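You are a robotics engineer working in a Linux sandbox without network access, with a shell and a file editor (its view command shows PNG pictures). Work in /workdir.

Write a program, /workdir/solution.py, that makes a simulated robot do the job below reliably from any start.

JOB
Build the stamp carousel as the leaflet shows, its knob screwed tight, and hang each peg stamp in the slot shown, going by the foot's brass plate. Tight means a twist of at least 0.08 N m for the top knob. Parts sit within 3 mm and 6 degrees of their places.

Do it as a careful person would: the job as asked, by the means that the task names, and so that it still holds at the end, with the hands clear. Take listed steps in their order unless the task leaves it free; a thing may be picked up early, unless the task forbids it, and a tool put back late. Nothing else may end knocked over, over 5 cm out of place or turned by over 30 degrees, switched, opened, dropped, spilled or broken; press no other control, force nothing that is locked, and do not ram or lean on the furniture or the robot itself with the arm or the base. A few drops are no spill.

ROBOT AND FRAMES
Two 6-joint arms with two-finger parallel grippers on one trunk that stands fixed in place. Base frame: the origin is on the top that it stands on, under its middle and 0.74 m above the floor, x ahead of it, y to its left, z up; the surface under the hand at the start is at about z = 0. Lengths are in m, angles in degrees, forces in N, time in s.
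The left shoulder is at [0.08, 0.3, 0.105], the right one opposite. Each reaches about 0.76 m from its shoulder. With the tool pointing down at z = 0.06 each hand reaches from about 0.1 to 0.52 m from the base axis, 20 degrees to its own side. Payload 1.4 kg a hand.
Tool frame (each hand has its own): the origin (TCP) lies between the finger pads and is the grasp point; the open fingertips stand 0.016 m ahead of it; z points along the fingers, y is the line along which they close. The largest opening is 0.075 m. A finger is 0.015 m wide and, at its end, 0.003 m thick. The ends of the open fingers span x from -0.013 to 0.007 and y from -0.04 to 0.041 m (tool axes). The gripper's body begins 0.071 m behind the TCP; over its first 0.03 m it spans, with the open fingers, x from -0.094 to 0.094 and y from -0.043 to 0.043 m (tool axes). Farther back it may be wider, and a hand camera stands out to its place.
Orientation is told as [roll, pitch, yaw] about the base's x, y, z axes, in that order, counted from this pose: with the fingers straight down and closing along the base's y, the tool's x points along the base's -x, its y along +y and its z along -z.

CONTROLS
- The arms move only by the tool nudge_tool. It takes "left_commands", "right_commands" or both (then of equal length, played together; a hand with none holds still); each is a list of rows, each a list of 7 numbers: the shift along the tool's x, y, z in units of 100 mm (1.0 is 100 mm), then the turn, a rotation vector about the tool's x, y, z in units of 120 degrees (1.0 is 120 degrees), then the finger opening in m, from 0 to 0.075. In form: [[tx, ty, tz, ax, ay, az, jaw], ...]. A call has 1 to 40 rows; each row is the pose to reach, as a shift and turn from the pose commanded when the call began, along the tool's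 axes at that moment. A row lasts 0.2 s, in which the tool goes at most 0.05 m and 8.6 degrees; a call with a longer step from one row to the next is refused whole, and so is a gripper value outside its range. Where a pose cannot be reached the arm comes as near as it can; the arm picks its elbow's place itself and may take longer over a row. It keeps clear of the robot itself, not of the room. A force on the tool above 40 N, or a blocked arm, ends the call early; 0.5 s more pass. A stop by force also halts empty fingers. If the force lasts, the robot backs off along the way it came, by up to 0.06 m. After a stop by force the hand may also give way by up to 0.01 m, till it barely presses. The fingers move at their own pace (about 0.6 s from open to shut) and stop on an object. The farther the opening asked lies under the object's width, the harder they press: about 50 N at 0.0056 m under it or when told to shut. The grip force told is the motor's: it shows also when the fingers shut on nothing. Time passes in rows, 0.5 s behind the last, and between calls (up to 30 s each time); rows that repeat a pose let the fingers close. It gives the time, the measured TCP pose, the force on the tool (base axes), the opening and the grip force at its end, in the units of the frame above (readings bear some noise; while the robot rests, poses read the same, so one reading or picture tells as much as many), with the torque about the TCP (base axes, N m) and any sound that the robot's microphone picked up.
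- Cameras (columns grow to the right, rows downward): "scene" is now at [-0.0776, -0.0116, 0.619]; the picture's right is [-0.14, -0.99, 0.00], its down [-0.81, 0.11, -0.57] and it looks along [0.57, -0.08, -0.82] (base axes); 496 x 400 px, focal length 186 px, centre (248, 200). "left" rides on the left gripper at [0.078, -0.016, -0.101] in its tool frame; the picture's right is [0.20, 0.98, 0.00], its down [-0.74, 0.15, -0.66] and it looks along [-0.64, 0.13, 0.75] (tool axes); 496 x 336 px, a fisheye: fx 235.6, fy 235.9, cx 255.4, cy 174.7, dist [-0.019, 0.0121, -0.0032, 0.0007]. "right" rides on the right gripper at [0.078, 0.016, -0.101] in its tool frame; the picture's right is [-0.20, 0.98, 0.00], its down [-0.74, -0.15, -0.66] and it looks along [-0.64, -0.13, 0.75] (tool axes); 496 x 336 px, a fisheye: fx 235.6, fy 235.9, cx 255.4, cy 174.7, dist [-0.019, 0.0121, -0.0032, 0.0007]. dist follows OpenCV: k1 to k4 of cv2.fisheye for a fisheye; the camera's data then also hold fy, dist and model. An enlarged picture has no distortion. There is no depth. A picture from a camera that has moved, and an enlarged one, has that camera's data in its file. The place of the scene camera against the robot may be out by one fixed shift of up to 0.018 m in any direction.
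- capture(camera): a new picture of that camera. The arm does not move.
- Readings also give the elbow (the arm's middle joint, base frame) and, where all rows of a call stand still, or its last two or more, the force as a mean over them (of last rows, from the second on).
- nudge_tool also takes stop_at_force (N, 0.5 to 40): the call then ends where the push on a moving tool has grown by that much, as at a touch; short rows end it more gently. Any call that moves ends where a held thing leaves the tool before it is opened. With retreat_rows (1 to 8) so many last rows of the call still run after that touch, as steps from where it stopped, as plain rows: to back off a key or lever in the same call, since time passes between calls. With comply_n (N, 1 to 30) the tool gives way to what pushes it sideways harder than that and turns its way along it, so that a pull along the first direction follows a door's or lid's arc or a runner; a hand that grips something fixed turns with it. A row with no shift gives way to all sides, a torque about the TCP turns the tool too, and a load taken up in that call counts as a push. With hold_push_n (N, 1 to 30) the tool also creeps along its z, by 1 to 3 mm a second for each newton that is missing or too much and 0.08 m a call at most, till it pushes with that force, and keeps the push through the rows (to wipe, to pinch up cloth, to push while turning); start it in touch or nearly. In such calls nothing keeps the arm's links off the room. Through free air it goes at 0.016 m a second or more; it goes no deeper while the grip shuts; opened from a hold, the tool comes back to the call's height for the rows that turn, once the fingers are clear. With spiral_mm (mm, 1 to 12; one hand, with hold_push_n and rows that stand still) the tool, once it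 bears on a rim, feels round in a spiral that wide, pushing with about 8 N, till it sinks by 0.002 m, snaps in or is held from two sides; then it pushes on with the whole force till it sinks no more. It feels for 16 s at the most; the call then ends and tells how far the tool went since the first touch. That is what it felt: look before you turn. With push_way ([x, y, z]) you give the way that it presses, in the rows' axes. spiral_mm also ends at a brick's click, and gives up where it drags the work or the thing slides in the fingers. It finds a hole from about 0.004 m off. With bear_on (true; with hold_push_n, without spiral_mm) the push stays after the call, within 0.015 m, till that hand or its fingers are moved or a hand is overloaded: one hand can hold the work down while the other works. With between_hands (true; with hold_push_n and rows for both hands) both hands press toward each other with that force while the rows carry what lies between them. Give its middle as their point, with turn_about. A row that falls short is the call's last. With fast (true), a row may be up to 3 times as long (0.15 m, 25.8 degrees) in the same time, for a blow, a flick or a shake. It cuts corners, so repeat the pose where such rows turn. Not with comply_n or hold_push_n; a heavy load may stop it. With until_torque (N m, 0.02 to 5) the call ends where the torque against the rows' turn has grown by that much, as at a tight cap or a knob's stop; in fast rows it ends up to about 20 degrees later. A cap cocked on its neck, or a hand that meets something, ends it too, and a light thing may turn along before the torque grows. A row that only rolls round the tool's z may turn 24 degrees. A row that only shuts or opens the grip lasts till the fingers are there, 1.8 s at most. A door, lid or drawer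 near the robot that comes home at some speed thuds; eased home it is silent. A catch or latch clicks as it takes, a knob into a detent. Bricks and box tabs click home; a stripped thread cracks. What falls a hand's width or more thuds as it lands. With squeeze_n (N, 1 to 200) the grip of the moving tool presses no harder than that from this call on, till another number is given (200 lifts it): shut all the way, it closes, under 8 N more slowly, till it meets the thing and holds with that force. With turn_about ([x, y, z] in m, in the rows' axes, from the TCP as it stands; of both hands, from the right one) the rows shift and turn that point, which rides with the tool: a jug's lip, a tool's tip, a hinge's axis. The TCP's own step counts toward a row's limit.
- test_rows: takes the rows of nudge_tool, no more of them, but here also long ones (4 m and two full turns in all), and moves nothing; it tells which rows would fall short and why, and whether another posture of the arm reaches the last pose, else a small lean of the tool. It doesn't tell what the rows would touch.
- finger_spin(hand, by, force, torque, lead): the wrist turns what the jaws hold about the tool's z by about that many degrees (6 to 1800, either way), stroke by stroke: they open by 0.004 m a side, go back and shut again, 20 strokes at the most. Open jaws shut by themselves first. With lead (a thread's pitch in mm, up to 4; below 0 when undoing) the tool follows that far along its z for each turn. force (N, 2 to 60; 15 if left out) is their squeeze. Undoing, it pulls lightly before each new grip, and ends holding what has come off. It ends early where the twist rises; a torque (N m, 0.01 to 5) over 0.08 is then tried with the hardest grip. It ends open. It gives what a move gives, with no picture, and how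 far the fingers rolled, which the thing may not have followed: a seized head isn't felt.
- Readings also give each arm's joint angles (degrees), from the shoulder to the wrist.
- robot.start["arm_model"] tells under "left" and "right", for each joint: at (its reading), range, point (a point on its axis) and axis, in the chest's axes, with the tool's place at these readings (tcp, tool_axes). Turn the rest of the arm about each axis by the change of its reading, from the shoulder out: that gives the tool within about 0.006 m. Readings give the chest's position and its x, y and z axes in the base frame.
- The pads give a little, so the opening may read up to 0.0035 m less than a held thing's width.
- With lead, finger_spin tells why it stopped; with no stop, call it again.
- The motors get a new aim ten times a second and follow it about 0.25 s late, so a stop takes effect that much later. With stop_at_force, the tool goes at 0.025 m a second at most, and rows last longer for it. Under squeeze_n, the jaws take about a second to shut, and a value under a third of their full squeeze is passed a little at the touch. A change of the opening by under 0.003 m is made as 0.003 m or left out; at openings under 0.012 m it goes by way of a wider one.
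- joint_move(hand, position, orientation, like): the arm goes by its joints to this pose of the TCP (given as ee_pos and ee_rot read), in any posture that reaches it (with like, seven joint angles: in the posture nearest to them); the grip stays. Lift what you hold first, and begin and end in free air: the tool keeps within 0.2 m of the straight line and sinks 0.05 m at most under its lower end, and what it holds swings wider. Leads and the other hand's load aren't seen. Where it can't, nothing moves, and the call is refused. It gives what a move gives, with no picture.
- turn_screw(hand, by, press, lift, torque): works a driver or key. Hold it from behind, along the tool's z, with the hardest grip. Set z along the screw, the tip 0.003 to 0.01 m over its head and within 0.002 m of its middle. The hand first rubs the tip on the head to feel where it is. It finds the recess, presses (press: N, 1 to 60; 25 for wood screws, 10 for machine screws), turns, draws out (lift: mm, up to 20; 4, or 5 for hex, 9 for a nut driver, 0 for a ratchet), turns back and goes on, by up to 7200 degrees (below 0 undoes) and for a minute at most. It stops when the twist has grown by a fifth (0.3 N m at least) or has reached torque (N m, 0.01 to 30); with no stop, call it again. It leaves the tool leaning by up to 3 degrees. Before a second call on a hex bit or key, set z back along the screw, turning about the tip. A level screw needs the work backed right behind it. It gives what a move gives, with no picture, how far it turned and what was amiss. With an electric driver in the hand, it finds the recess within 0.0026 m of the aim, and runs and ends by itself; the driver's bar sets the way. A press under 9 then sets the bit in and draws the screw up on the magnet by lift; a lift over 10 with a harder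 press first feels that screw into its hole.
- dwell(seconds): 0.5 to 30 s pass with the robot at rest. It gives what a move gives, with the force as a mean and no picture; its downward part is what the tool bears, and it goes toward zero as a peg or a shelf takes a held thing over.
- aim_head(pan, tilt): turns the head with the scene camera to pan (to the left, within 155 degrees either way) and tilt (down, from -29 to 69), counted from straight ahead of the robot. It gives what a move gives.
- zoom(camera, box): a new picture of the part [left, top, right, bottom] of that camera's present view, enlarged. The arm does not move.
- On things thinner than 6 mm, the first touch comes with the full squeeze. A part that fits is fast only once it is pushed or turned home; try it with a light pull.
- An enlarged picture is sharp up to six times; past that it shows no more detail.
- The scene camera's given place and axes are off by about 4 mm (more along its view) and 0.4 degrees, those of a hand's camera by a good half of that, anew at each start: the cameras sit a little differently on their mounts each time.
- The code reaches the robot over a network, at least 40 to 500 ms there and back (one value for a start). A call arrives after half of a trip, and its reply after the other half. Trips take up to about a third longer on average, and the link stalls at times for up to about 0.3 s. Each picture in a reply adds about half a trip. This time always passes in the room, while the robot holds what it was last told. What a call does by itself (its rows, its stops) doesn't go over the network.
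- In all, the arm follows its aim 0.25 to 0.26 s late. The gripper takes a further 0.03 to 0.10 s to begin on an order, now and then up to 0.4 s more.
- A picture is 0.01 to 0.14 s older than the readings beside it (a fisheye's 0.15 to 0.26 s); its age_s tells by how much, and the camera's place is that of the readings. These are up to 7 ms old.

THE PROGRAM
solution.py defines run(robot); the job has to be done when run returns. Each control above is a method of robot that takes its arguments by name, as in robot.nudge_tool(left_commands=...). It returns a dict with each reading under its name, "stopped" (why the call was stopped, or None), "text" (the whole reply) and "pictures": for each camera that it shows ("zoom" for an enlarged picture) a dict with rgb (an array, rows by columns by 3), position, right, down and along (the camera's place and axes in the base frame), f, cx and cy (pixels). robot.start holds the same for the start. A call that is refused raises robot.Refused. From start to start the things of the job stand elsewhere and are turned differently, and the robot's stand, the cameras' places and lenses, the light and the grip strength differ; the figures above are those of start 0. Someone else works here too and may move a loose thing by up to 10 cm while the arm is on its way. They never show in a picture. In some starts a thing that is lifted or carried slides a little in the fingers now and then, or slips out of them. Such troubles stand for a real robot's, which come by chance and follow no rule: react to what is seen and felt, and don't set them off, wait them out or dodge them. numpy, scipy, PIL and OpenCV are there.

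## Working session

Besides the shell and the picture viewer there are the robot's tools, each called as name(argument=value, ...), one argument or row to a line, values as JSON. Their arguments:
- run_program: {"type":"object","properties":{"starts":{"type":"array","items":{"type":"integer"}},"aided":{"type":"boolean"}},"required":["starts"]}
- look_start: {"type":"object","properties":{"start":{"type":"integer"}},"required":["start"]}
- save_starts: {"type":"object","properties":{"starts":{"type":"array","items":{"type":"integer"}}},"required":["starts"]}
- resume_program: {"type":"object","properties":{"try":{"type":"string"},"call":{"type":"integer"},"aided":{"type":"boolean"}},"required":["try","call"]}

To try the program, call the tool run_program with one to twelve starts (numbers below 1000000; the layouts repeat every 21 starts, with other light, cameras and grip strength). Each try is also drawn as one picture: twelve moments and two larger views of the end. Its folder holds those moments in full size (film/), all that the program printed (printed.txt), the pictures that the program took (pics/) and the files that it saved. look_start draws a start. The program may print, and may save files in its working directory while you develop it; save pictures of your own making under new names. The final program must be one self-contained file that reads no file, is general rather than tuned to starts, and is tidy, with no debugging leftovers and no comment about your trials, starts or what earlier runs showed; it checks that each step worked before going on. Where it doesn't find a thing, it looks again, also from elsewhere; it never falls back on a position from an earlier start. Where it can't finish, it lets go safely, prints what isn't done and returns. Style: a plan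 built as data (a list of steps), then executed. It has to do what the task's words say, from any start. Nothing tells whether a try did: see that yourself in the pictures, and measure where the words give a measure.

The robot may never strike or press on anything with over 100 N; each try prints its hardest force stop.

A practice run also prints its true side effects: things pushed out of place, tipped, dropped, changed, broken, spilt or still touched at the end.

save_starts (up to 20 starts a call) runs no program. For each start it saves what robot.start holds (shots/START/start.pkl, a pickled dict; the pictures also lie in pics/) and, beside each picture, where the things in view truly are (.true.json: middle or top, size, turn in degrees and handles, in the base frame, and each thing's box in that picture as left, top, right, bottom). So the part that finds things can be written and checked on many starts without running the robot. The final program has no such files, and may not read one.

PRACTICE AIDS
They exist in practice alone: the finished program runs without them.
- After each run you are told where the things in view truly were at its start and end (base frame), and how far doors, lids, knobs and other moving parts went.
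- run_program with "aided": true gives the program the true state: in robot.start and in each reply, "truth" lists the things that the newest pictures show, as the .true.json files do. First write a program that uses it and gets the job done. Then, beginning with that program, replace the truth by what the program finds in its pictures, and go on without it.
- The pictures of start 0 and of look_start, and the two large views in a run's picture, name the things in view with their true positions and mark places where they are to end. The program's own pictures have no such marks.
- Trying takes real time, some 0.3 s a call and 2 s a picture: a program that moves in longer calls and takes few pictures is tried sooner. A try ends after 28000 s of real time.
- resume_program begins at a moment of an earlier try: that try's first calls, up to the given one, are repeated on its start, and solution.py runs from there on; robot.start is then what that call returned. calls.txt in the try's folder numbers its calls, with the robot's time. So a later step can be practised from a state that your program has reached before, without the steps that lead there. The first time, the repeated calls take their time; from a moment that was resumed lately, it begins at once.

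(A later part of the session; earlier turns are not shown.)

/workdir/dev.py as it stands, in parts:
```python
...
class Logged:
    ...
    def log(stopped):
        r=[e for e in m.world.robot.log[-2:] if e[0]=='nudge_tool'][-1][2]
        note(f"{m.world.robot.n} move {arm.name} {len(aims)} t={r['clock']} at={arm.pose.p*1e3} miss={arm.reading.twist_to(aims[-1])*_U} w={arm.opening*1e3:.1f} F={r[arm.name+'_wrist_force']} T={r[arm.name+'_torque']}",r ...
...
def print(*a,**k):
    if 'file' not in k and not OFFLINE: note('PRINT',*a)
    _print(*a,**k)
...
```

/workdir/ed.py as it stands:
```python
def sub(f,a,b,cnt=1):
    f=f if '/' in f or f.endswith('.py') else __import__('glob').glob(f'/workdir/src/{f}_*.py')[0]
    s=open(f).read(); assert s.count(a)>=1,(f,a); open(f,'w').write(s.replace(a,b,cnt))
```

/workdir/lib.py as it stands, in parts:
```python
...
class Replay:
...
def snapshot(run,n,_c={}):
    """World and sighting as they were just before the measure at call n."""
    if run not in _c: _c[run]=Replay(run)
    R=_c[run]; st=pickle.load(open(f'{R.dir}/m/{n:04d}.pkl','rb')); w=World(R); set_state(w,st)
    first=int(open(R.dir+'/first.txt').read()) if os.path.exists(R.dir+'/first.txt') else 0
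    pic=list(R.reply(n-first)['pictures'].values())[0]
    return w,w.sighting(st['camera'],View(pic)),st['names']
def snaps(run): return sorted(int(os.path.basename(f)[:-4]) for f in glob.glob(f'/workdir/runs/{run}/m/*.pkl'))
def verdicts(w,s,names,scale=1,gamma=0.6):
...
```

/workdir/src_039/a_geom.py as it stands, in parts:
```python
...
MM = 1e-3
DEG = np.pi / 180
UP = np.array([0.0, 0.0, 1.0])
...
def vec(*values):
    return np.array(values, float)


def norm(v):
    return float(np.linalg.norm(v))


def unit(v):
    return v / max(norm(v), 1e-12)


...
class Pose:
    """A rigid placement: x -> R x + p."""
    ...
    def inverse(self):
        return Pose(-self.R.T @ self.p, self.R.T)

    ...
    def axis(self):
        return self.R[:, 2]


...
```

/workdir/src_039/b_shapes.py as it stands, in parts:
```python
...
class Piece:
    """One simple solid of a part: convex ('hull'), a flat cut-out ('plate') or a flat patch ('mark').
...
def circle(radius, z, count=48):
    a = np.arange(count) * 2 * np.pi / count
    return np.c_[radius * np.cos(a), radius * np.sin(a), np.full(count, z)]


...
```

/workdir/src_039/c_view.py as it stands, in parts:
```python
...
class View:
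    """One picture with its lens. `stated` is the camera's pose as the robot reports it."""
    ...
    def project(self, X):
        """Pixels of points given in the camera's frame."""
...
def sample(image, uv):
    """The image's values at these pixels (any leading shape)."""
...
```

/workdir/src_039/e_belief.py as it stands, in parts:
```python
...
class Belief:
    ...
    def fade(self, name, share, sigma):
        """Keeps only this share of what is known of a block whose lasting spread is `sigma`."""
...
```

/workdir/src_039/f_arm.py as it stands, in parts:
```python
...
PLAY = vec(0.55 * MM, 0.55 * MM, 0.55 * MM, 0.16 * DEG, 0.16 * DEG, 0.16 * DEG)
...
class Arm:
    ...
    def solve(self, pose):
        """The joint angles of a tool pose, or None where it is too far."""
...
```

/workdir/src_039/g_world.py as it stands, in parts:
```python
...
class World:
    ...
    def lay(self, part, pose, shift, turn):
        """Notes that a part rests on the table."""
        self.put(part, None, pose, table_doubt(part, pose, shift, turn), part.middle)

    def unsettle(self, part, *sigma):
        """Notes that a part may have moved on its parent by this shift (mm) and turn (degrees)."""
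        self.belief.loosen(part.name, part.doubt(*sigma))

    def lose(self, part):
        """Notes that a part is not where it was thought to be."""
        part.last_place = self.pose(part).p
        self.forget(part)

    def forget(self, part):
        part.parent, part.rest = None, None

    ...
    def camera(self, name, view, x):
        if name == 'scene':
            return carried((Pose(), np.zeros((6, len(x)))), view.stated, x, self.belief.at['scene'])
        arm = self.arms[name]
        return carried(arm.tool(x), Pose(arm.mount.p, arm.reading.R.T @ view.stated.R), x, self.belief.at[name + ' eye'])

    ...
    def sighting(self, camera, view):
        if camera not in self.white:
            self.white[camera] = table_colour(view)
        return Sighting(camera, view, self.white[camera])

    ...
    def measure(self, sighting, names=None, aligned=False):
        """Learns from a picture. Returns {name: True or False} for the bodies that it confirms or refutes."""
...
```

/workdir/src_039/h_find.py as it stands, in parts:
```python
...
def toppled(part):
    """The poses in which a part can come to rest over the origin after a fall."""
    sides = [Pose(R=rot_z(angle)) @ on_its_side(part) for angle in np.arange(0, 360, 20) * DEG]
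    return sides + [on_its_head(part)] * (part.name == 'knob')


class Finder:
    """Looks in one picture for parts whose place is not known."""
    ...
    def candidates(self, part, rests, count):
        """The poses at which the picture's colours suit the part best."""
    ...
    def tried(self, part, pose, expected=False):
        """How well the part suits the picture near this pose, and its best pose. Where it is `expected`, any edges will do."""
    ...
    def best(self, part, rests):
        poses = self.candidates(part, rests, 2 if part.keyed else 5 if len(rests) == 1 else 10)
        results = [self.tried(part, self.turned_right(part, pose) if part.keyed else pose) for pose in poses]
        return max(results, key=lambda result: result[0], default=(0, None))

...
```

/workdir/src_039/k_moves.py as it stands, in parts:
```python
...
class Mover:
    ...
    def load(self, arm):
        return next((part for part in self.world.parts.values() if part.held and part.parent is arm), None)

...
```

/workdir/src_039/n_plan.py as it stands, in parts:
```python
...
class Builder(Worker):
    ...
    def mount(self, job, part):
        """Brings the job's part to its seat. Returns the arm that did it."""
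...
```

View /workdir/o.png

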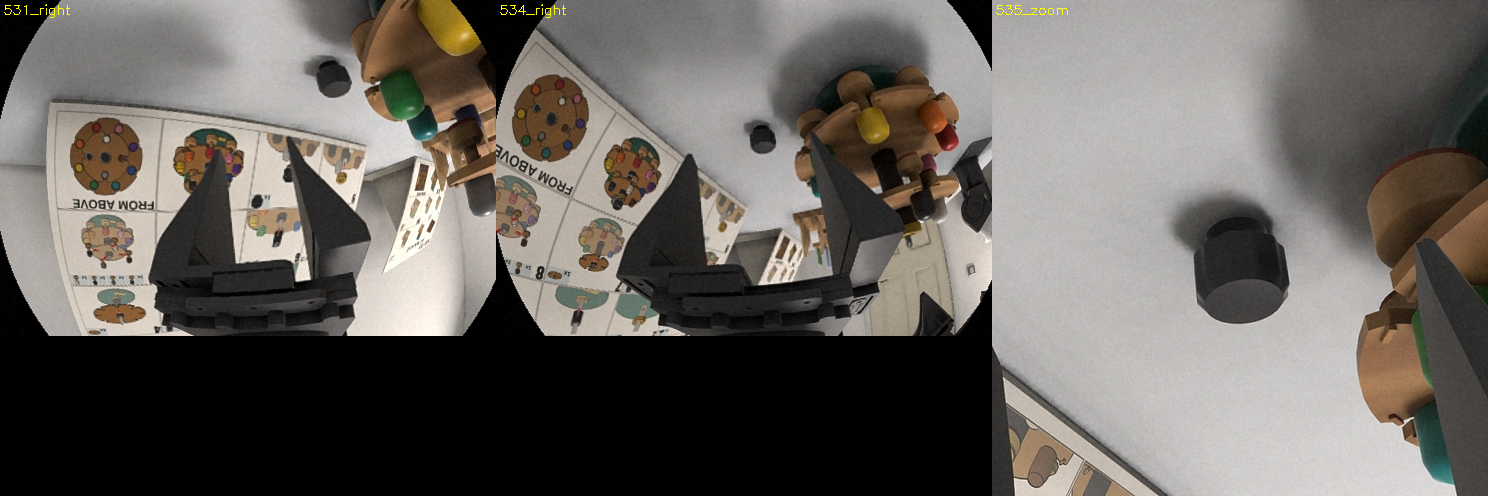

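```bash
cd /workdir && cat src/f_arm.py src/c_view.py; grep -n "knob" runs/040_start77/dev.txt | cut -c1-220 | head -30; cat runs/039_start77/pics/534_right.json
```

```text
# ---------------------------------------------------------------- the arms

DOWN = np.diag([-1.0, 1.0, -1.0])
WRIST_TO_TOOL = np.array([[0, 0, 1.0], [0, 1, 0], [-1, 0, 0]])
JOINT_LOW, JOINT_HIGH = vec(-148, -88, 2, -88, 2, -118) * DEG, vec(173, 118, 175, 88, 178, 118) * DEG
UPPER_ARM, FOREARM, WRIST, TOOL = 0.264, vec(0.245, 0, 0.06), 0.074, vec(0.1664, 0, -0.044)
BACKLASH = 0.08 * DEG
PLAY = vec(0.55 * MM, 0.55 * MM, 0.55 * MM, 0.16 * DEG, 0.16 * DEG, 0.16 * DEG)
OPEN = 0.075


def tool_axes(yaw, tilt):
    """Fingers pointing down, leaning by `tilt` toward `yaw`, and closing level."""
    return rot_z(yaw) @ rot_y(-tilt) @ DOWN


def joint_margin(q):
    return -np.pi if q is None else float(min((q - JOINT_LOW).min(), (JOINT_HIGH - q).min()))


def spare_reach(q):
    """How much farther the arm could stretch."""
    return (UPPER_ARM + norm(FOREARM)) * (1 - np.cos((q[2] - np.arctan2(FOREARM[2], FOREARM[0])) / 2))


def carried(parent, rest, x=None, at=None):
    """Pose and slopes of a thing that sits at `rest` on a parent (pose, slopes), off by the unknowns x[at]."""
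    pose = parent[0] @ (rest if at is None else rest.nudged(x[at]))
    slopes = parent[1].copy()
    slopes[:3] -= skew(pose.p - parent[0].p) @ slopes[3:]
    if at is not None:
        slopes[:3, at.start:at.start + 3] += parent[0].R
        slopes[3:, at.start + 3:at.stop] += parent[0].R
    return pose, slopes


class Arm:
    """An arm's kinematics, its last readings, and how its true pose differs from them."""

    def __init__(self, name, belief, start):
        self.name, self.belief = name, belief
        self.side = 1 if name == 'left' else -1
        self.shoulder = vec(0.06, 0.3 * self.side, 0.105)
        belief.reset(name, [5 * MM, 5 * MM, 3 * MM] + list(vec(0.6, 0.8, 0.8, 1.8, 1.5, 3.0) * DEG))
        belief.reset(name + ' play', PLAY)
        belief.reset(name + ' eye', [2.2 * MM] * 3 + [0.25 * DEG] * 3)
        self.lag, self.base_angle = 0.0, 0.0
        self.read(start)
        self.command, self.droop, self.jaw = self.reading, np.zeros(6), OPEN
        self.target, self.way_back, self.mishaps, self.held_width = None, [], [], 0.0
        self.mount = self.reading.inverse() @ View(start['pictures'][name]).stated
        self.shapes = dict(palm=palm_shape(self.side), finger={s: finger_shape(s) for s in (1, -1)},
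                           rim={s: rim_shape(s) for s in (1, -1)})

    def chain(self, q):
        """The tool's pose, and a point and the axis of each joint."""
        s = -self.side
        R = rot_z(s * q[0])
        points, axes = [self.shoulder, self.shoulder + 0.02 * R[:, 0]], [s * UP] + [R[:, 1]] * 3
        for angle, link in ((q[1], UPPER_ARM * UP), (q[2] - np.pi / 2, FOREARM), (q[3], vec(WRIST, 0, 0))):
            R = R @ rot_y(angle)
            points.append(points[-1] + R @ link)
        axes.append(-s * R[:, 2])
        R = R @ rot_z(-s * (q[4] - np.pi / 2))
        axes.append(s * R[:, 0])
        R = R @ rot_x(s * q[5])
        return Pose(points[-1] + R @ TOOL, R @ WRIST_TO_TOOL), np.array(points + points[-1:]), np.array(axes)

    def solve(self, pose):
        """The joint angles of a tool pose, or None where it is too far."""
        s = -self.side
        M = pose.R @ WRIST_TO_TOOL.T
        wrist = pose.p - M @ TOOL - self.shoulder
        heading = azimuth(wrist)
        M = rot_z(-heading) @ M
        pitch = np.arctan2(-M[2, 0], M[0, 0])
        r, z = np.hypot(wrist[0], wrist[1]) - 0.02 - WRIST * np.cos(pitch), wrist[2] + WRIST * np.sin(pitch)
        a, b, d = UPPER_ARM, norm(FOREARM), np.hypot(r, z)
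        if not 0.03 < d < a + b - 0.002:
            return None
        lean = np.arctan2(r, z) - np.arccos((a * a + d * d - b * b) / (2 * a * d))
        elbow = np.pi - np.arccos((a * a + b * b - d * d) / (2 * a * b)) + np.arctan2(FOREARM[2], FOREARM[0])
        return vec(s * heading, lean, elbow, pitch - lean - elbow + np.pi / 2,
                   np.pi / 2 - s * np.arcsin(np.clip(M[1, 0], -1, 1)), s * np.arctan2(-M[1, 2], M[1, 1]))

    def read(self, reply):
        R = Rotation.from_euler('xyz', reply[self.name + '_ee_rot'], degrees=True).as_matrix() @ DOWN
        self.reading = Pose(reply[self.name + '_ee_pos'], R)
        self.joints = self.solve(self.reading)
        if self.joints is None:
            self.joints = np.delete(reply[self.name + '_joint angles'], 2) * DEG
        self.opening, self.force = reply[self.name + '_grip_width'], norm(reply[self.name + '_wrist_force'])
        self.pass_through(self.joints)

    def pass_through(self, q):
        """Follows the base joint's backlash."""
        if abs(q[0] - self.base_angle) > BACKLASH:
            self.lag = float(np.clip(self.lag - (q[0] - self.base_angle), -BACKLASH, BACKLASH))
            self.base_angle = q[0]

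    def errors(self, x):
        own = x[self.belief.at[self.name]]
        return own[:3], own[3:] + vec(self.lag, 0, 0, 0, 0, 0), x[self.belief.at[self.name + ' play']]

    def tool(self, x):
        """The tool's true pose and its slopes."""
        shift, offsets, play = self.errors(x)
        pose, points, axes = self.chain(self.joints + offsets)
        slopes, first = np.zeros((6, len(x))), self.belief.at[self.name].start
        slopes[:3, first:first + 3] = np.eye(3)
        slopes[:, first + 3:first + 9] = np.c_[np.cross(axes, pose.p - points), axes].T
        slopes[:, self.belief.at[self.name + ' play']] = np.eye(6)
        return pose.shifted(shift).nudged(play), slopes

    @property
    def pose(self):
        return self.tool(self.belief.x)[0]

    @property
    def aim(self):
        """The reading at which the arm should come to rest under its present command."""
        return self.command.nudged(self.droop)

    def joints_for(self, pose):
        """The joint readings at which the tool truly has this pose, or None."""
        shift, offsets, play = self.errors(self.belief.x)
        q = self.solve(pose.nudged(-play).shifted(-shift))
        return None if q is None else q - offsets

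    def pose_at(self, q):
        shift, offsets, play = self.errors(self.belief.x)
        return self.chain(q + offsets)[0].shifted(shift).nudged(play)

    def bodies(self, tool, own_camera):
        """The hand as a camera sees it."""
        bodies = {f'{self.name} palm': (self.shapes['palm'][:1 if own_camera else None], *tool)}
        for s in (1, -1):
            finger = carried(tool, Pose([0, s * self.opening / 2, 0]))
            bodies[f'{self.name} finger {s}'] = (self.shapes['finger'][s], *finger)
            if own_camera:
                bodies[f'rim {s}'] = (self.shapes['rim'][s], *finger)
        return bodies
# ---------------------------------------------------------------- pictures and outlines

class View:
    """One picture with its lens. `stated` is the camera's pose as the robot reports it."""

    def __init__(self, picture):
        self.rgb = np.asarray(picture['rgb'])
        self.height, self.width = self.rgb.shape[:2]
        axes = np.array([picture['right'], picture['down'], picture['along']], float).T
        self.stated = Pose(picture['position'], orthonormal(axes))
        self.f = vec(picture['f'], picture.get('fy', picture['f']))
        self.dist = picture['dist'] if picture.get('model') == 'fisheye' else None
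        self.centre = vec(picture['cx'], picture['cy']) - 0.5
        half_size = np.maximum(self.centre, vec(self.width, self.height) - self.centre) + 40
        x, y = half_size / self.f if self.dist is None else (2.6, 2.6)
        self.planes = np.array([unit(vec(*plane)) for plane in ((1, 0, x), (-1, 0, x), (0, 1, y), (0, -1, y))])

    def project(self, X):
        """Pixels of points given in the camera's frame."""
        X = np.asarray(X)
        if self.dist is None:
            return X[..., :2] / np.maximum(X[..., 2:], 1e-3) * self.f + self.centre
        r = np.maximum(np.hypot(X[..., 0], X[..., 1]), 1e-9)
        t = np.minimum(np.arctan2(r, X[..., 2]), 1.6)
        k, t2 = self.dist, t * t
        bent = t * (1 + t2 * (k[0] + t2 * (k[1] + t2 * (k[2] + t2 * k[3]))))
        return X[..., :2] * (bent / r)[..., None] * self.f + self.centre

    def polygon(self, X):
        """A polygon in the camera's frame as a contour for drawing, in eighths of a pixel."""
        if self.dist is not None:
            rays = X / np.linalg.norm(X, axis=1, keepdims=True)
            X = (rays[:, None] + np.arange(0, 1, 0.125)[:, None] * (np.roll(rays, -1, 0) - rays)[:, None]).reshape(-1, 3)
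        return np.round(self.project(X) * 8).astype(np.int32)

    def shows(self, uv, border=2):
        inside = ((uv[..., 0] > border) & (uv[..., 0] < self.width - 1 - border)
                  & (uv[..., 1] > border) & (uv[..., 1] < self.height - 1 - border))
        if self.dist is not None:
            inside &= np.linalg.norm(uv - self.centre, axis=-1) < 250
        return inside


def sample(image, uv):
    """The image's values at these pixels (any leading shape)."""
    flat = uv.reshape(-1, 2).astype(np.float32)
    count = len(flat)
    flat = np.vstack([flat, np.zeros((-count % 256 or 256, 2), np.float32)]).reshape(-1, 256, 2)
    values = cv2.remap(image, flat, None, cv2.INTER_LINEAR, borderMode=cv2.BORDER_REPLICATE)
    return values.reshape(-1, *image.shape[2:])[:count].reshape(uv.shape[:-1] + image.shape[2:])


def clipped(X, planes):
    """The part of a closed polygon that lies within these planes through the origin."""
    for plane in planes:
        depth = X @ plane
        if len(X) and depth.min() < 0:
            after = np.roll(depth, -1)
            cuts = (depth < 0) != (after < 0)
            crossing = X + (depth / np.where(cuts, depth - after, 1))[:, None] * (np.roll(X, -1, 0) - X)
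            X = np.stack([X, crossing], 1)[np.c_[depth >= 0, cuts]]
    return X


class Outline:
    """A piece as the camera sees it: samples along its silhouette, the area that it covers, and its depth along rays."""

    def __init__(self, piece, in_camera, view):
        self.piece, self.pose, self.valid = piece, in_camera, False
        self.distance = norm(in_camera(piece.centre))
        if (view.planes @ in_camera(piece.centre)).min() < -piece.radius:
            return
        start, end = self.silhouette(in_camera.inverse().p)
        areas = [piece.points - share * piece.thickness * UP for share in (0, 0.5, 1)] if piece.thickness else [start]
        self.faces = [view.polygon(X) for X in (clipped(in_camera(area), view.planes) for area in areas) if len(X) > 2]
        if not self.faces:
            return
        self.low, self.high = np.vstack(self.faces).min(0) / 8, np.vstack(self.faces).max(0) / 8
        self.spread_samples(in_camera(start), in_camera(end), view)
        if piece.kind == 'plate':
            self.free &= ~self.covers(self.uv + 2.5 * self.normal, view)
        self.valid = True

    def silhouette(self, eye):
        """Starts and ends of the edges that bound the piece, clockwise as seen from the eye."""
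        piece = self.piece
        if piece.facing < 0 and eye[2] > piece.centre[2] + 20 * piece.half_height:
            return piece.points[:0], piece.points[:0]
        if piece.kind == 'hull':
            nearest = piece.centre + np.clip(eye[2] - piece.centre[2], -piece.half_height, piece.half_height) * UP
            ahead = (piece.points - eye) @ turn_onto(UP, nearest - eye)
            flat = (ahead[:, :2] / ahead[:, 2:].clip(1e-4)).astype(np.float32)
            start = piece.points[cv2.convexHull(flat, returnPoints=False)[:, 0]]
            return start, np.roll(start, -1, 0)
        start, end = piece.points.copy(), np.roll(piece.points, -1, 0)
        if piece.kind == 'rim':
            clockwise = np.cross(start - eye, end - eye).sum(0) @ (piece.centre - eye) > 0
            return (start[:-1], end[:-1]) if clockwise else (end[:-1], start[:-1])
        above = eye[2] > piece.points[0, 2] - piece.thickness / 2
        if piece.kind == 'mark' and piece.facing > 0 and not above:
            return start[:0], end[:0]
        lower = (np.sum(np.cross(end - start, UP) * (eye - start), 1) > 0) == above
        start[lower, 2] -= piece.thickness
        end[lower, 2] -= piece.thickness
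        return (end, start) if above else (start, end)

    def spread_samples(self, start, end, view):
        """Evenly spaced samples on the stretches of these edges that are in view, with their outward normals."""
        d0, d1 = start @ view.planes.T, end @ view.planes.T
        cut = d0 / np.where(d0 == d1, 1e-12, d0 - d1)
        first, last = np.where(d0 < 0, np.where(d1 < 0, 1, cut), 0).max(1), np.where(d1 < 0, np.where(d0 < 0, 0, cut), 1).min(1)
        way = end - start
        a, b = start + first[:, None] * way, start + last[:, None] * way
        length = np.linalg.norm(view.project(b) - view.project(a), axis=1) * (last > first)
        total = np.r_[0, np.cumsum(length)]
        count = int(np.clip(total[-1] / 4, 12, 260 if self.piece.kind == 'plate' else 110))
        at = (np.arange(count) + 0.5) * total[-1] / count
        edge = np.clip(np.searchsorted(total, at) - 1, 0, len(length) - 1)
        share = (at - total[edge]) / np.maximum(length[edge], 1e-9)
        near, far = share * np.linalg.norm(a[edge], axis=1), (1 - share) * np.linalg.norm(b[edge], axis=1)
        self.X = a[edge] + (near / (near + far))[:, None] * (b - a)[edge]
        self.uv = view.project(self.X)
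        tangent = view.project(self.X + 1e-3 * way[edge]) - self.uv
        self.normal = np.c_[tangent[:, 1], -tangent[:, 0]] / np.linalg.norm(tangent, axis=1, keepdims=True).clip(1e-12)
        self.spacing = total[-1] / count
        self.glossy = (self.X - self.pose.p) @ self.pose.axis > self.piece.crown
        self.free = view.shows(self.uv, 4) & (total[-1] > 0)

    def covers(self, uv, view, grow=0):
        """Which of these pixels lie within the outline."""
        hit = np.all((uv >= self.low - grow) & (uv <= self.high + grow), axis=1)
        if hit.any():
            mask = self.mask(view, grow)
            ij = np.clip(np.round(uv[hit]).astype(int), 0, [view.width - 1, view.height - 1])
            hit[hit] = mask[ij[:, 1], ij[:, 0]] > 0
        return hit

    def mask(self, view, grow=0):
        mask = np.zeros((view.height, view.width), np.uint8)
        for face in self.faces:
            cv2.fillPoly(mask, [face], 1, shift=3)
        if grow:
            cv2.polylines(mask, self.faces, True, int(grow > 0), int(2 * abs(grow) + 1), shift=3)
        return mask

    def encloses(self, X):
        """Which of these points lie within a round piece."""
        offset = self.pose.inverse()(X) - self.piece.centre
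        radius = np.hypot(offset[:, 0], offset[:, 1])
        return (np.abs(offset[:, 2]) < self.piece.half_height) & (radius < self.piece.points[:, 0].max())

    def depth(self, rays):
        """How far along these unit rays the piece lies."""
        centre, axis = self.pose(self.piece.centre), self.pose.axis
        slope = rays @ axis
        if self.piece.radius > 0.04 and self.piece.half_height < 0.01:
            return np.clip((centre @ axis) / np.where(np.abs(slope) < 1e-3, 1e-3, slope),
                           self.distance - self.piece.radius, self.distance + self.piece.radius)
        along = (slope * (rays @ centre) - centre @ axis) / np.maximum(1 - slope ** 2, 1e-3)
        return rays @ centre + slope * np.clip(along, -self.piece.half_height, self.piece.half_height)


def outlines(view, camera, bodies):
    """Outlines of bodies {name: (shape, pose)}; `free` tells which samples are in sight and against another colour."""
    found = []
    to_camera = camera.inverse()
    for name, (shape, pose) in bodies.items():
        for piece in shape:
            outline = Outline(piece, to_camera @ pose, view)
            if outline.valid:
                outline.name = name
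                found.append(outline)
    uv = np.vstack([o.uv + 1.5 * o.normal for o in found] or [np.zeros((0, 2))])
    X = np.vstack([o.X for o in found] or [np.zeros((0, 3))])
    distance = np.linalg.norm(X, axis=1)
    owner = np.concatenate([np.full(len(o.uv), k) for k, o in enumerate(found)] or [[]])
    body = np.array([o.name for o in found])[owner.astype(int)] if found else owner
    is_mark = np.array([o.piece.kind == 'mark' for o in found], bool)[owner.astype(int)]
    material = np.array([o.piece.material for o in found])[owner.astype(int)] if found else owner
    hidden, nearest_alike, nearest_wheel = np.zeros(len(uv), bool), np.full(len(uv), np.inf), np.full(len(uv), 10.0)
    for k, other in enumerate(found):
        if other.piece.kind in ('mark', 'rim'):
            continue
        robot = other.piece.material == 'robot'
        hit = other.covers(uv, view, grow=int(1 + 0.002 * view.f[0] / other.distance) if robot else 1) & (owner != k)
        if hit.any():
            depth, slack = other.depth(X[hit] / distance[hit, None]), 0.012 * (is_mark[hit] & (body[hit] == other.name))
            hidden[hit] |= (depth < distance[hit] - slack) | robot | (material[hit] == 'steel') & other.encloses(X[hit])
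            nearest_alike[hit] = np.minimum(nearest_alike[hit], np.where(material[hit] == other.piece.material, depth, np.inf))
            if other.piece.kind == 'plate':
                nearest_wheel[hit] = np.minimum(nearest_wheel[hit], depth)
    hidden |= nearest_alike <= nearest_wheel
    for k, outline in enumerate(found):
        if outline.piece.kind != 'rim':
            outline.free &= ~hidden[owner == k]
    return found


3:find scene zoom foot:0.90 lwheel:1.00 swheel:1.00 red:0.99 orange:1.00 yellow:1.00 green:1.00 teal:0.98 blue:1.00 purple:1.00 pink:1.00 brown:1.00 black:0.99 grey:1.00 white:0.91 collar1:1.00 collar2:1.00 sleeve1:0.93 
1138:===== knob right tilt 34 spin 40 cost 0.8/0.0 at [478.5 -37.2   0. ] out [0. 0. 0.]
1148:991 see right full n=162 low= dtool=[-0.3 -0.4 -0.1 -0.3 -0.  -0.2] held knob 1.00/11 off=[ 0.2  0.1  0.4  0.   1.2 -0. ] onfoot=[  1.3   0.2 159.3] lean=[ 0.3 -1.8]
1149:992 see right zoom n=346 low= dtool=[-0.1  0.5 -0.4 -0.1  0.   0. ] held knob 0.99/43 off=[ 0.2  0.2  0.5 -0.2  2.3  0.2] onfoot=[  1.6  -0.4 158.8] lean=[ 0.4 -3. ]
1151:994 see right zoom n=292 low= dtool=[-0.5  0.6  0.  -0.1  0.   0. ] held knob 0.97/41 off=[-0.   0.2  0.8 -0.2  2.8  0.1] onfoot=[  0.3  -0.8 150.1] lean=[-0.2 -0.7]
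1154:997 see right zoom n=269 low= dtool=[ 0.3  0.   0.1  0.  -0.  -0. ] held knob 0.92/40 off=[ 0.4  0.3  0.4 -0.5  5.1  0.6] onfoot=[  0.5  -1.5 141.8] lean=[ 0.3 -1.5]
1156:999 see right zoom n=266 low= dtool=[-0.5  0.5 -0.9 -0.1 -0.1  0.1] held knob 0.93/41 off=[ 0.8  0.3 -0.  -0.5  8.8  1. ] onfoot=[ -1.   -0.3 141.7] lean=[-2.8 -0. ]
1260:DONE the knob off [-0.4 -0.2  0.3] [0. 0. 0.] wheel [-0.   0.1  0.5] calls 121 real 603 cpu 5
1261:CHECKPOINT 1103 the knob
{"position": [0.3873, -0.1512, 0.1549], "right": [-0.9133, 0.4029, 0.0604], "down": [0.2316, 0.3914, 0.8906], "along": [0.3352, 0.8273, -0.4507], "f": 235.6, "cx": 255.4, "cy": 174.7, "fy": 235.9, "dist": [-0.019, 0.0121, -0.0032, 0.0007], "model": "fisheye", "age_s": 0.244}
```

```bash
cd /workdir && cat > t90.py <<'E'
from lib import *
run='040_start77'; n=max(k for k in snaps(run) if k<984)
w,s,_=snapshot(run,n)
def pic(name):
    d=json.load(open(f'runs/039_start77/pics/{name}.json')); d['rgb']=cv2.imread(f'runs/039_start77/pics/{name}.png')[:,:,::-1]; return View(d)
v=pic('534_right'); a=w.arms['right']; a.reading=v.stated@a.mount.inverse(); a.joints=a.solve(a.reading); a.opening=0.075
knob=w.parts['knob']; print(w.pose(knob).p); w.lose(knob)
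w.belief.fade('right play',0.1,PLAY); w.unsettle(w.foot,3,3,0,0,0,3)
s=w.sighting('right',v); print(w.measure(s))
z=w.sighting('right',pic('535_zoom'))
F=Finder(w,z,vec(0.46,-0.02)[:2,None]+vec(-0.06,0.06))
ims=[]
for rests in ([Pose()],toppled(knob)):
    for pose in F.candidates(knob,rests,5 if len(rests)==1 else 10):
        sc,p=F.tried(knob,pose); print(len(rests),round(sc,2),p.p*1e3,p.axis, pose.p*1e3)
        if sc>0.5:
            w.lay(knob,p,0,0); ims.append(verdicts(w,z,['knob'])); w.forget(knob)
cv2.imwrite('o.png',np.hstack([i[100:400,100:400] for i in ims[:5]]))
E
python3 t90.py
```

```text
[ 0.48 -0.04  0.  ]
{'foot': True, 'lwheel': True, 'swheel': True, 'red': True, 'orange': True, 'yellow': True, 'green': True, 'black': True, 'white': True}
1 0.72 [443.19  26.86   0.  ] [0. 0. 1.] [442.  22.   0.]
1 0.03 [396.48  -4.54   0.  ] [0. 0. 1.] [400.  -5.   0.]
1 0.19 [440.86   6.1    0.  ] [0. 0. 1.] [442.   1.   0.]
1 0.15 [447.61  38.61   0.  ] [0. 0. 1.] [457.  37.   0.]
1 0.01 [428.23  35.55   0.  ] [0. 0. 1.] [427.  37.   0.]
19 0.6 [433.12  33.89  12.9 ] [ 0.91 -0.42  0.  ] [432.81  32.71  12.9 ]
19 0.56 [453.58  19.01  12.9 ] [-0.69  0.72  0.  ] [459.28  17.9   12.9 ]
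19 0.68 [439.96  13.53  12.9 ] [0.23 0.97 0.  ] [439.92  10.18  12.9 ]
19 0.56 [443.38  28.43  24.  ] [ 0. -0. -1.] [445.  28.  24.]
19 0.74 [448.01  40.62  12.9 ] [-0.32 -0.95  0.  ] [454.19  32.71  12.9 ]
19 0.65 [430.94  30.11  12.9 ] [ 1.   -0.09  0.  ] [430.   25.   12.9]
19 0.79 [445.71  41.18  12.9 ] [-0.18 -0.98  0.  ] [439.92  39.82  12.9 ]
19 0.57 [453.54  18.89  12.9 ] [-0.69  0.72  0.  ] [451.    11.61  12.9 ]
19 0.51 [432.84  18.41  12.9 ] [0.77 0.63 0.  ] [429.81  11.29  12.9 ]
19 0.09 [410.04   4.53  12.9 ] [-0.99  0.16  0.  ] [411.28  -3.1   12.9 ]
```

View /workdir/o.png

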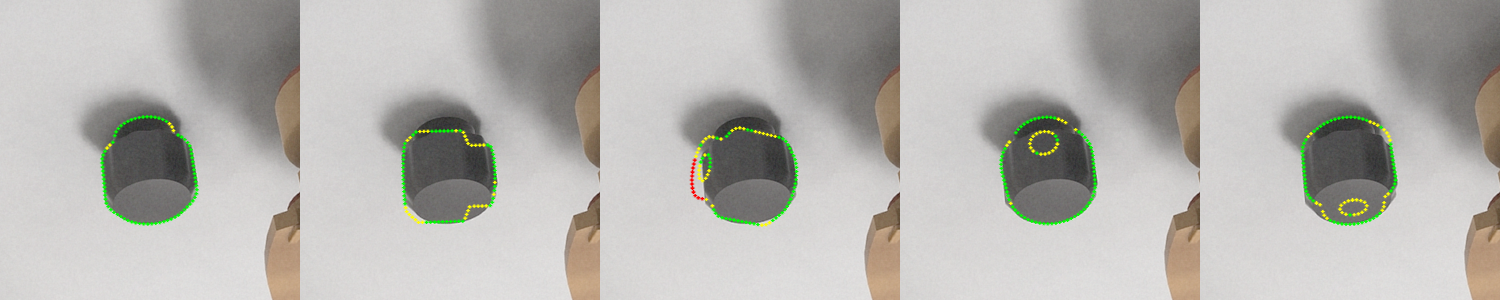

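```bash
cd /workdir && ls runs | tr '\n' ' ' | cut -c1-3000; echo; grep -l "knob has slipped" runs/*/dev.txt | tr '\n' ' '; echo; grep -h "^find.*knob:.*@" runs/0[23]*/dev.txt runs/040*/dev.txt | wc -l; grep "^find.*knob:[0-9.]*@" runs/0[234]*/dev.txt | cut -c1-140 | head -60
```

```text
002_start1 003_start1 004_start0 004_start2 004_start3 004_start4 004_start5 004_start6 005_start1 006_start1 007_start1 007_start2 008_start1 009_start0 009_start12 009_start16 009_start17 009_start19 009_start3 009_start7 010_start1 011_start1 012_start1 013_start5 014_start0 014_start1 014_start2 014_start3 015_start0 015_start1 015_start2 015_start3 016_start1 017_start0 018_start0 019_start0 020_start1 020_start2 021_start2 022_start1 023_start1 024_start3 024_start4 024_start5 024_start6 024_start7 024_start8 025_start10 025_start11 025_start12 025_start13 025_start14 025_start15 025_start16 025_start17 025_start18 025_start19 025_start21 025_start9 026_start0 027_start0 027_start1 027_start2 027_start3 027_start4 028_start11 028_start13 028_start17 028_start19 028_start22 028_start23 028_start30 028_start32 028_start33 028_start34 028_start38 028_start40 029_start33 030_start24 030_start25 030_start26 030_start27 030_start28 030_start29 030_start31 030_start35 030_start36 030_start37 030_start39 030_start42 031_start29 032_start25 033_start25 034_start24 035_start24 036_start43 036_start44 036_start45 036_start46 036_start47 036_start48 036_start49 036_start50 036_start51 036_start52 036_start53 036_start54 037_start55 037_start56 037_start57 037_start58 037_start59 037_start60 037_start61 037_start63 037_start64 037_start65 037_start66 037_start67 038_start0 038_start1 038_start2 038_start3 039_start20 039_start68 039_start69 039_start70 039_start71 039_start72 039_start73 039_start74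 039_start75 039_start76 039_start77 039_start80 040_start73 040_start77 040_start78 040_start79 040_start81 040_start82 040_start83 040_start84 

runs/020_start1/dev.txt runs/030_start29/dev.txt runs/036_start43/dev.txt 
13
runs/020_start1/dev.txt:find scene knob:0.93@[474.4  82.6   0. ][0. 0. 1.]
runs/020_start1/dev.txt:find scene knob:0.95@[474.3  82.6   0. ][0. 0. 1.]
runs/022_start1/dev.txt:find scene knob:1.00@[487.9  85.1  12.9][-1.  -0.2  0. ]
runs/023_start1/dev.txt:find scene knob:1.00@[487.9  85.1  12.9][-1.  -0.2  0. ]
runs/023_start1/dev.txt:find left knob:0.74@[477.7  83.1  23.4][ 0. -0. -1.]
runs/028_start19/dev.txt:find left knob:1.00@[490.   95.9   0. ][0. 0. 1.]
runs/028_start19/dev.txt:find left knob:0.78@[489.8  96.3   0. ][0. 0. 1.]
runs/028_start32/dev.txt:find right knob:1.00@[506.4  34.9   0. ][0. 0. 1.]
runs/028_start32/dev.txt:find left knob:0.69@[506.7  35.5   0. ][0. 0. 1.]
runs/030_start31/dev.txt:find right knob:1.00@[ 390.9 -332.2    0. ][0. 0. 1.]
runs/030_start31/dev.txt:find right knob:0.90@[ 391.5 -332.2    0. ][0. 0. 1.]
runs/031_start29/dev.txt:find scene knob:0.97@[345.5 -16.4  12. ][0. 0. 1.]
runs/040_start73/dev.txt:find scene zoom knob:1.00@[476.9  64.3   0. ][0. 0. 1.]
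```

```bash
cd /workdir && cat > t91.py <<'E'
# list snapshots in which the loose knob is large in a hand picture
from lib import *
out=[]
for d in sorted(glob.glob('runs/03[067]_*')+glob.glob('runs/040_*')+glob.glob('runs/028_*')):
    run=os.path.basename(d)
    if not os.path.exists(d+'/log.pkl'): continue
    got=0; ns=snaps(run); R=Replay(run)
    for n in ns:
        st=pickle.load(open(f'{d}/m/{n:04d}.pkl','rb'))
        if st['camera']=='scene' or st['parts']['knob'][0] is not None or st['parts']['knob'][1] is None: continue
        pics=R.log[n-1][2]['pictures']
        if not pics: continue
        pic=list(pics.values())[0]; p=st['parts']['knob'][1][0]+0.012*UP
        ax=np.array([pic['right'],pic['down'],pic['along']]); X=ax@(p-np.array(pic['position']))
        if X[2]<0.03: continue
        size=0.026*pic['f']/norm(X); 
        if pic.get('model')=='fisheye':
            ok=X[2]/norm(X)>0.8 and size>28
        else:
            u,v=X[0]/X[2]*pic['f']+pic['cx'],X[1]/X[2]*pic['f']+pic['cy']; ok=60<u<436 and 60<v<436
        if ok: out.append((run,n,pic.get('model')=='fisheye',round(size)))
pickle.dump(out,open('knobset.pkl','wb')); print(len(out),sum(o[2] for o in out))
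E
time python3 t91.py
```

```text
829 151
real	0m10.352s
user	0m2.479s
sys	0m1.070s
```

```bash
cd /workdir && cat > t92.py <<'E'
from lib import *
import random
S=pickle.load(open('knobset.pkl','rb')); random.seed(1); random.shuffle(S)
res=[]
for run,n,fish,size in S[:int(sys.argv[1])]:
    w,s,names=snapshot(run,n); knob=w.parts['knob']; v=w.measure(s); t=w.tallies.get('knob')
    if not t or t.count<12 or t.share<0.5: continue
    p=w.pose(knob)
    if p.axis[2]<0.9: continue
    w.lose(knob); F=Finder(w,s,p.p[:2,None]+vec(-0.04,0.04))
    up=F.best(knob,[Pose()]); top=F.best(knob,toppled(knob))
    el=np.arcsin(unit(F.camera.p-p.p)[2])/DEG
    res.append((up[0],top[0],t.share,fish,size,el,run,n))
pickle.dump(res,open(sys.argv[2],'wb'))
A=np.array([r[:6] for r in res],float)
for f in (0,1):
    B=A[A[:,3]==f]; print('fish',f,len(B),'share pct',np.percentile(B[:,2],[0,5,25,50]),'up pct',np.percentile(B[:,0],[0,5,10,25,50]),'wrong pct',np.percentile(B[:,1],[50,75,90,100]),'margin',np.percentile(B[:,0]-B[:,1],[0,5,10,25,50]),'wrong wins',np.sum((B[:,1]>B[:,0]+0.02)&(B[:,1]>0.62)))
for r in sorted(res,key=lambda r:r[0]-r[1])[:8]: print(np.array(r[:6],float),r[6:])
E
time python3 t92.py 200 k0.pkl
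```

```text
fish 0 88 share pct [0.77 0.95 0.97 0.99] up pct [0.05 0.66 0.72 0.83 0.89] wrong pct [0.81 0.85 0.93 0.99] margin [-0.41 -0.09 -0.03  0.04  0.08] wrong wins 6
fish 1 34 share pct [0.91 0.99 1.   1.  ] up pct [0.76 0.77 0.84 1.   1.  ] wrong pct [0.97 0.98 1.   1.  ] margin [-0.06 -0.04 -0.01  0.    0.02] wrong wins 3
[ 0.05  0.46  1.    0.   91.   43.81] ('040_start78', 154)
[ 0.11  0.5   0.77  0.   78.   42.95] ('037_start56', 130)
[  0.19   0.44   0.98   0.   104.    29.21] ('040_start84', 70)
[ 0.81  0.96  0.98  0.   53.   40.49] ('030_start24', 297)
[ 0.47  0.57  1.    0.   86.   41.38] ('030_start26', 142)
[ 0.77  0.85  1.    0.   52.   39.33] ('030_start24', 76)
[ 0.82  0.88  0.91  1.   35.   45.18] ('030_start37', 502)
[ 0.88  0.94  0.98  0.   54.   39.64] ('036_start45', 311)
real	3m9.353s
user	3m8.379s
sys	0m0.542s
```

```bash
cd /workdir && cp -r src src_040 && cat > p41.py <<'E'
from ed import sub
sub('b',"""            Piece('mark', 'hole', circle(d['hole'], 0, 24), facing=-1)]""",
"""            Piece('mark', 'facet', circle(d['t'], d['h'])), Piece('mark', 'facet', circle(d['b'], 0), facing=-1),
            Piece('mark', 'hole', circle(d['hole'], 0, 24), facing=-1)]""")
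sub('d',"""              rubber=(0.56, 0.28, 0.24))""","""              rubber=(0.56, 0.28, 0.24), facet=(0.3, 0.3, 0.31))""")
sub('d',"""rubber=(0.12, 0.6))""","""rubber=(0.12, 0.6),
                  facet=(0.0, 0.5))""")
sub('d',"""if material in ('steel', 'grey') else merit""","""if material in ('steel', 'grey', 'facet') else merit""")
E
python3 p41.py && python3 t90.py && (python3 t92.py 200 k1.pkl)
```

```text
[ 0.48 -0.04  0.  ]
{'foot': True, 'lwheel': True, 'swheel': True, 'red': True, 'orange': True, 'yellow': True, 'green': True, 'black': True, 'white': True}
1 0.69 [443.18  26.83   0.  ] [0. 0. 1.] [442.  22.   0.]
1 0.1 [400.16   0.52   0.  ] [0. 0. 1.] [400.  -5.   0.]
1 0.3 [436.54   5.77   0.  ] [0. 0. 1.] [442.   1.   0.]
1 0.04 [450.81  35.29   0.  ] [0. 0. 1.] [457.  37.   0.]
1 0.07 [431.59  30.65   0.  ] [0. 0. 1.] [427.  37.   0.]
19 0.61 [433.08  33.91  12.9 ] [ 0.9  -0.43  0.  ] [432.81  32.71  12.9 ]
19 0.48 [454.5   21.19  12.9 ] [-0.79  0.62  0.  ] [459.28  17.9   12.9 ]
19 0.67 [440.06  13.22  12.9 ] [0.22 0.98 0.  ] [439.92  10.18  12.9 ]
19 0.55 [443.38  28.45  24.  ] [ 0. -0. -1.] [445.  28.  24.]
19 0.52 [456.14  32.26  12.9 ] [-0.92 -0.39  0.  ] [454.19  32.71  12.9 ]
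19 0.61 [431.23  30.25  12.9 ] [ 1.   -0.06  0.  ] [430.   25.   12.9]
19 0.6 [442.9   40.87  12.9 ] [ 0.04 -1.    0.  ] [439.92  39.82  12.9 ]
19 0.56 [443.41  12.88  12.9 ] [-0.01  1.    0.  ] [451.    11.61  12.9 ]
19 0.57 [438.81  13.43  12.9 ] [0.32 0.95 0.  ] [429.81  11.29  12.9 ]
19 0.05 [410.26   6.62  12.9 ] [-1.    0.07  0.  ] [411.28  -3.1   12.9 ]
fish 0 91 share pct [0.77 0.79 0.85 0.87] up pct [0.14 0.64 0.67 0.75 0.8 ] wrong pct [0.76 0.81 0.87 0.99] margin [-0.36 -0.13 -0.06 -0.    0.04] wrong wins 14
fish 1 37 share pct [0.82 0.88 0.89 0.92] up pct [0.36 0.82 0.84 0.88 0.9 ] wrong pct [0.9  0.92 0.93 0.97] margin [-0.08 -0.05 -0.04 -0.01  0.02] wrong wins 6
[ 0.14  0.51  0.77  0.   78.   42.95] ('037_start56', 130)
[  0.36   0.62   0.87   0.   104.    29.22] ('040_start84', 70)
[  0.4    0.62   0.87   0.   154.    31.68] ('028_start22', 467)
[ 0.82  0.99  0.82  0.   65.   48.86] ('037_start63', 412)
[ 0.77  0.94  0.81  0.   67.   47.93] ('030_start28', 412)
[ 0.75  0.83  0.79  0.   87.   36.66] ('030_start27', 131)
[ 0.85  0.93  0.93  1.   30.   45.3 ] ('030_start31', 486)
[ 0.77  0.85  1.    0.   52.   39.33] ('030_start24', 76)
```

View /workdir/o.png

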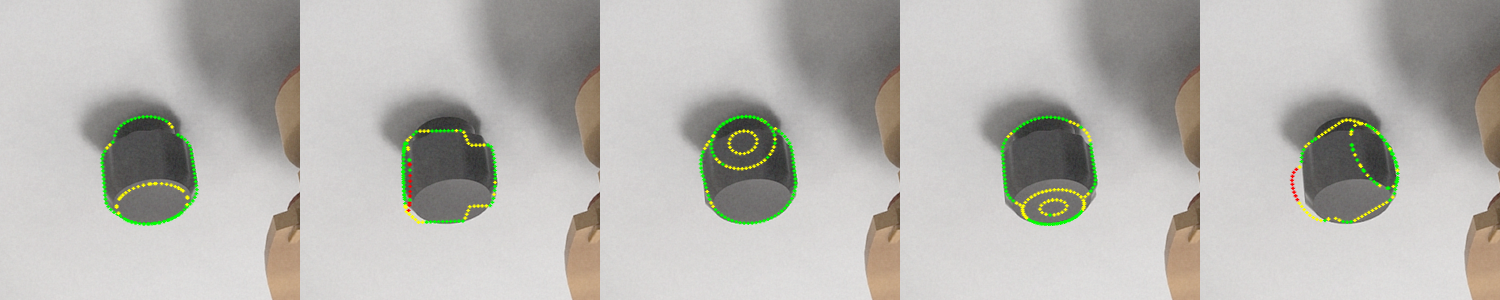

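```bash
cd /workdir && cat > t93.py <<'E'
import os; os.environ['SRC']='src_040'
from lib import *
import random
S=[s for s in pickle.load(open('knobset.pkl','rb')) if not s[2] and s[3]>110]; random.seed(2); random.shuffle(S)
rs=np.arange(9,13.1,0.2); zs=np.arange(21,25.6,0.25); tot=np.zeros((len(rs),len(zs))); ims=[]; k=0
for run,n,fish,size in S:
    w,s,names=snapshot(run,n); knob=w.parts['knob']; v=w.measure(s); t=w.tallies.get('knob')
    if not t or t.count<35 or t.share<0.9: continue
    cam=w.camera(s.camera,s.view,w.belief.x)[0]; T=cam.inverse()@w.pose(knob); g=s.image.mean(-1)
    sc=np.zeros_like(tot)
    for i,r in enumerate(rs):
        for j,z in enumerate(zs):
            a=sample(g,s.view.project(T(circle((r-0.2)*MM,z*MM,64)))); b=sample(g,s.view.project(T(circle((r+0.2)*MM,z*MM,64))))
            sc[i,j]=np.mean(np.minimum(np.abs(a-b),0.05))
    i,j=np.unravel_index(sc.argmax(),sc.shape); print(run,n,size,round(np.arcsin(unit(cam.p-w.pose(knob).p)[2])/DEG),rs[i].round(1),zs[j],sc.max().round(3)); tot+=sc; k+=1
    c=s.view.project(T(0.012*UP)); M=np.array([[300/size*0.62,0,150-c[0]*300/size*0.62],[0,300/size*0.62,150-c[1]*300/size*0.62]])
    ims.append(cv2.warpAffine((255*(s.view.rgb[:,:,::-1]/255.)**0.5).astype('u1'),M,(300,300)))
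    if k>=15: break
i,j=np.unravel_index(tot.argmax(),tot.shape); print(rs[i],zs[j])
cv2.imwrite('o.png',np.vstack([np.hstack(ims[i:i+5]) for i in (0,5,10)]))
E
python3 t93.py
```

```text
028_start11 43 144 43 11.0 23.25 0.036
036_start50 43 166 36 11.2 23.5 0.039
028_start22 467 154 32 11.0 23.0 0.034
037_start65 474 151 36 11.2 23.5 0.035
030_start31 491 156 34 11.2 23.25 0.037
037_start65 43 152 36 11.2 23.5 0.04
028_start30 43 146 44 11.0 23.5 0.034
040_start78 481 145 33 11.0 23.25 0.048
037_start67 457 161 31 11.0 23.25 0.048
028_start17 467 152 33 11.0 23.25 0.038
037_start64 461 158 32 11.0 23.0 0.028
036_start52 523 161 31 10.8 23.25 0.04
040_start84 451 159 40 11.0 23.25 0.038
037_start61 43 138 43 11.0 23.25 0.037
036_start48 457 151 36 11.0 23.25 0.04
10.999999999999993 23.25
```

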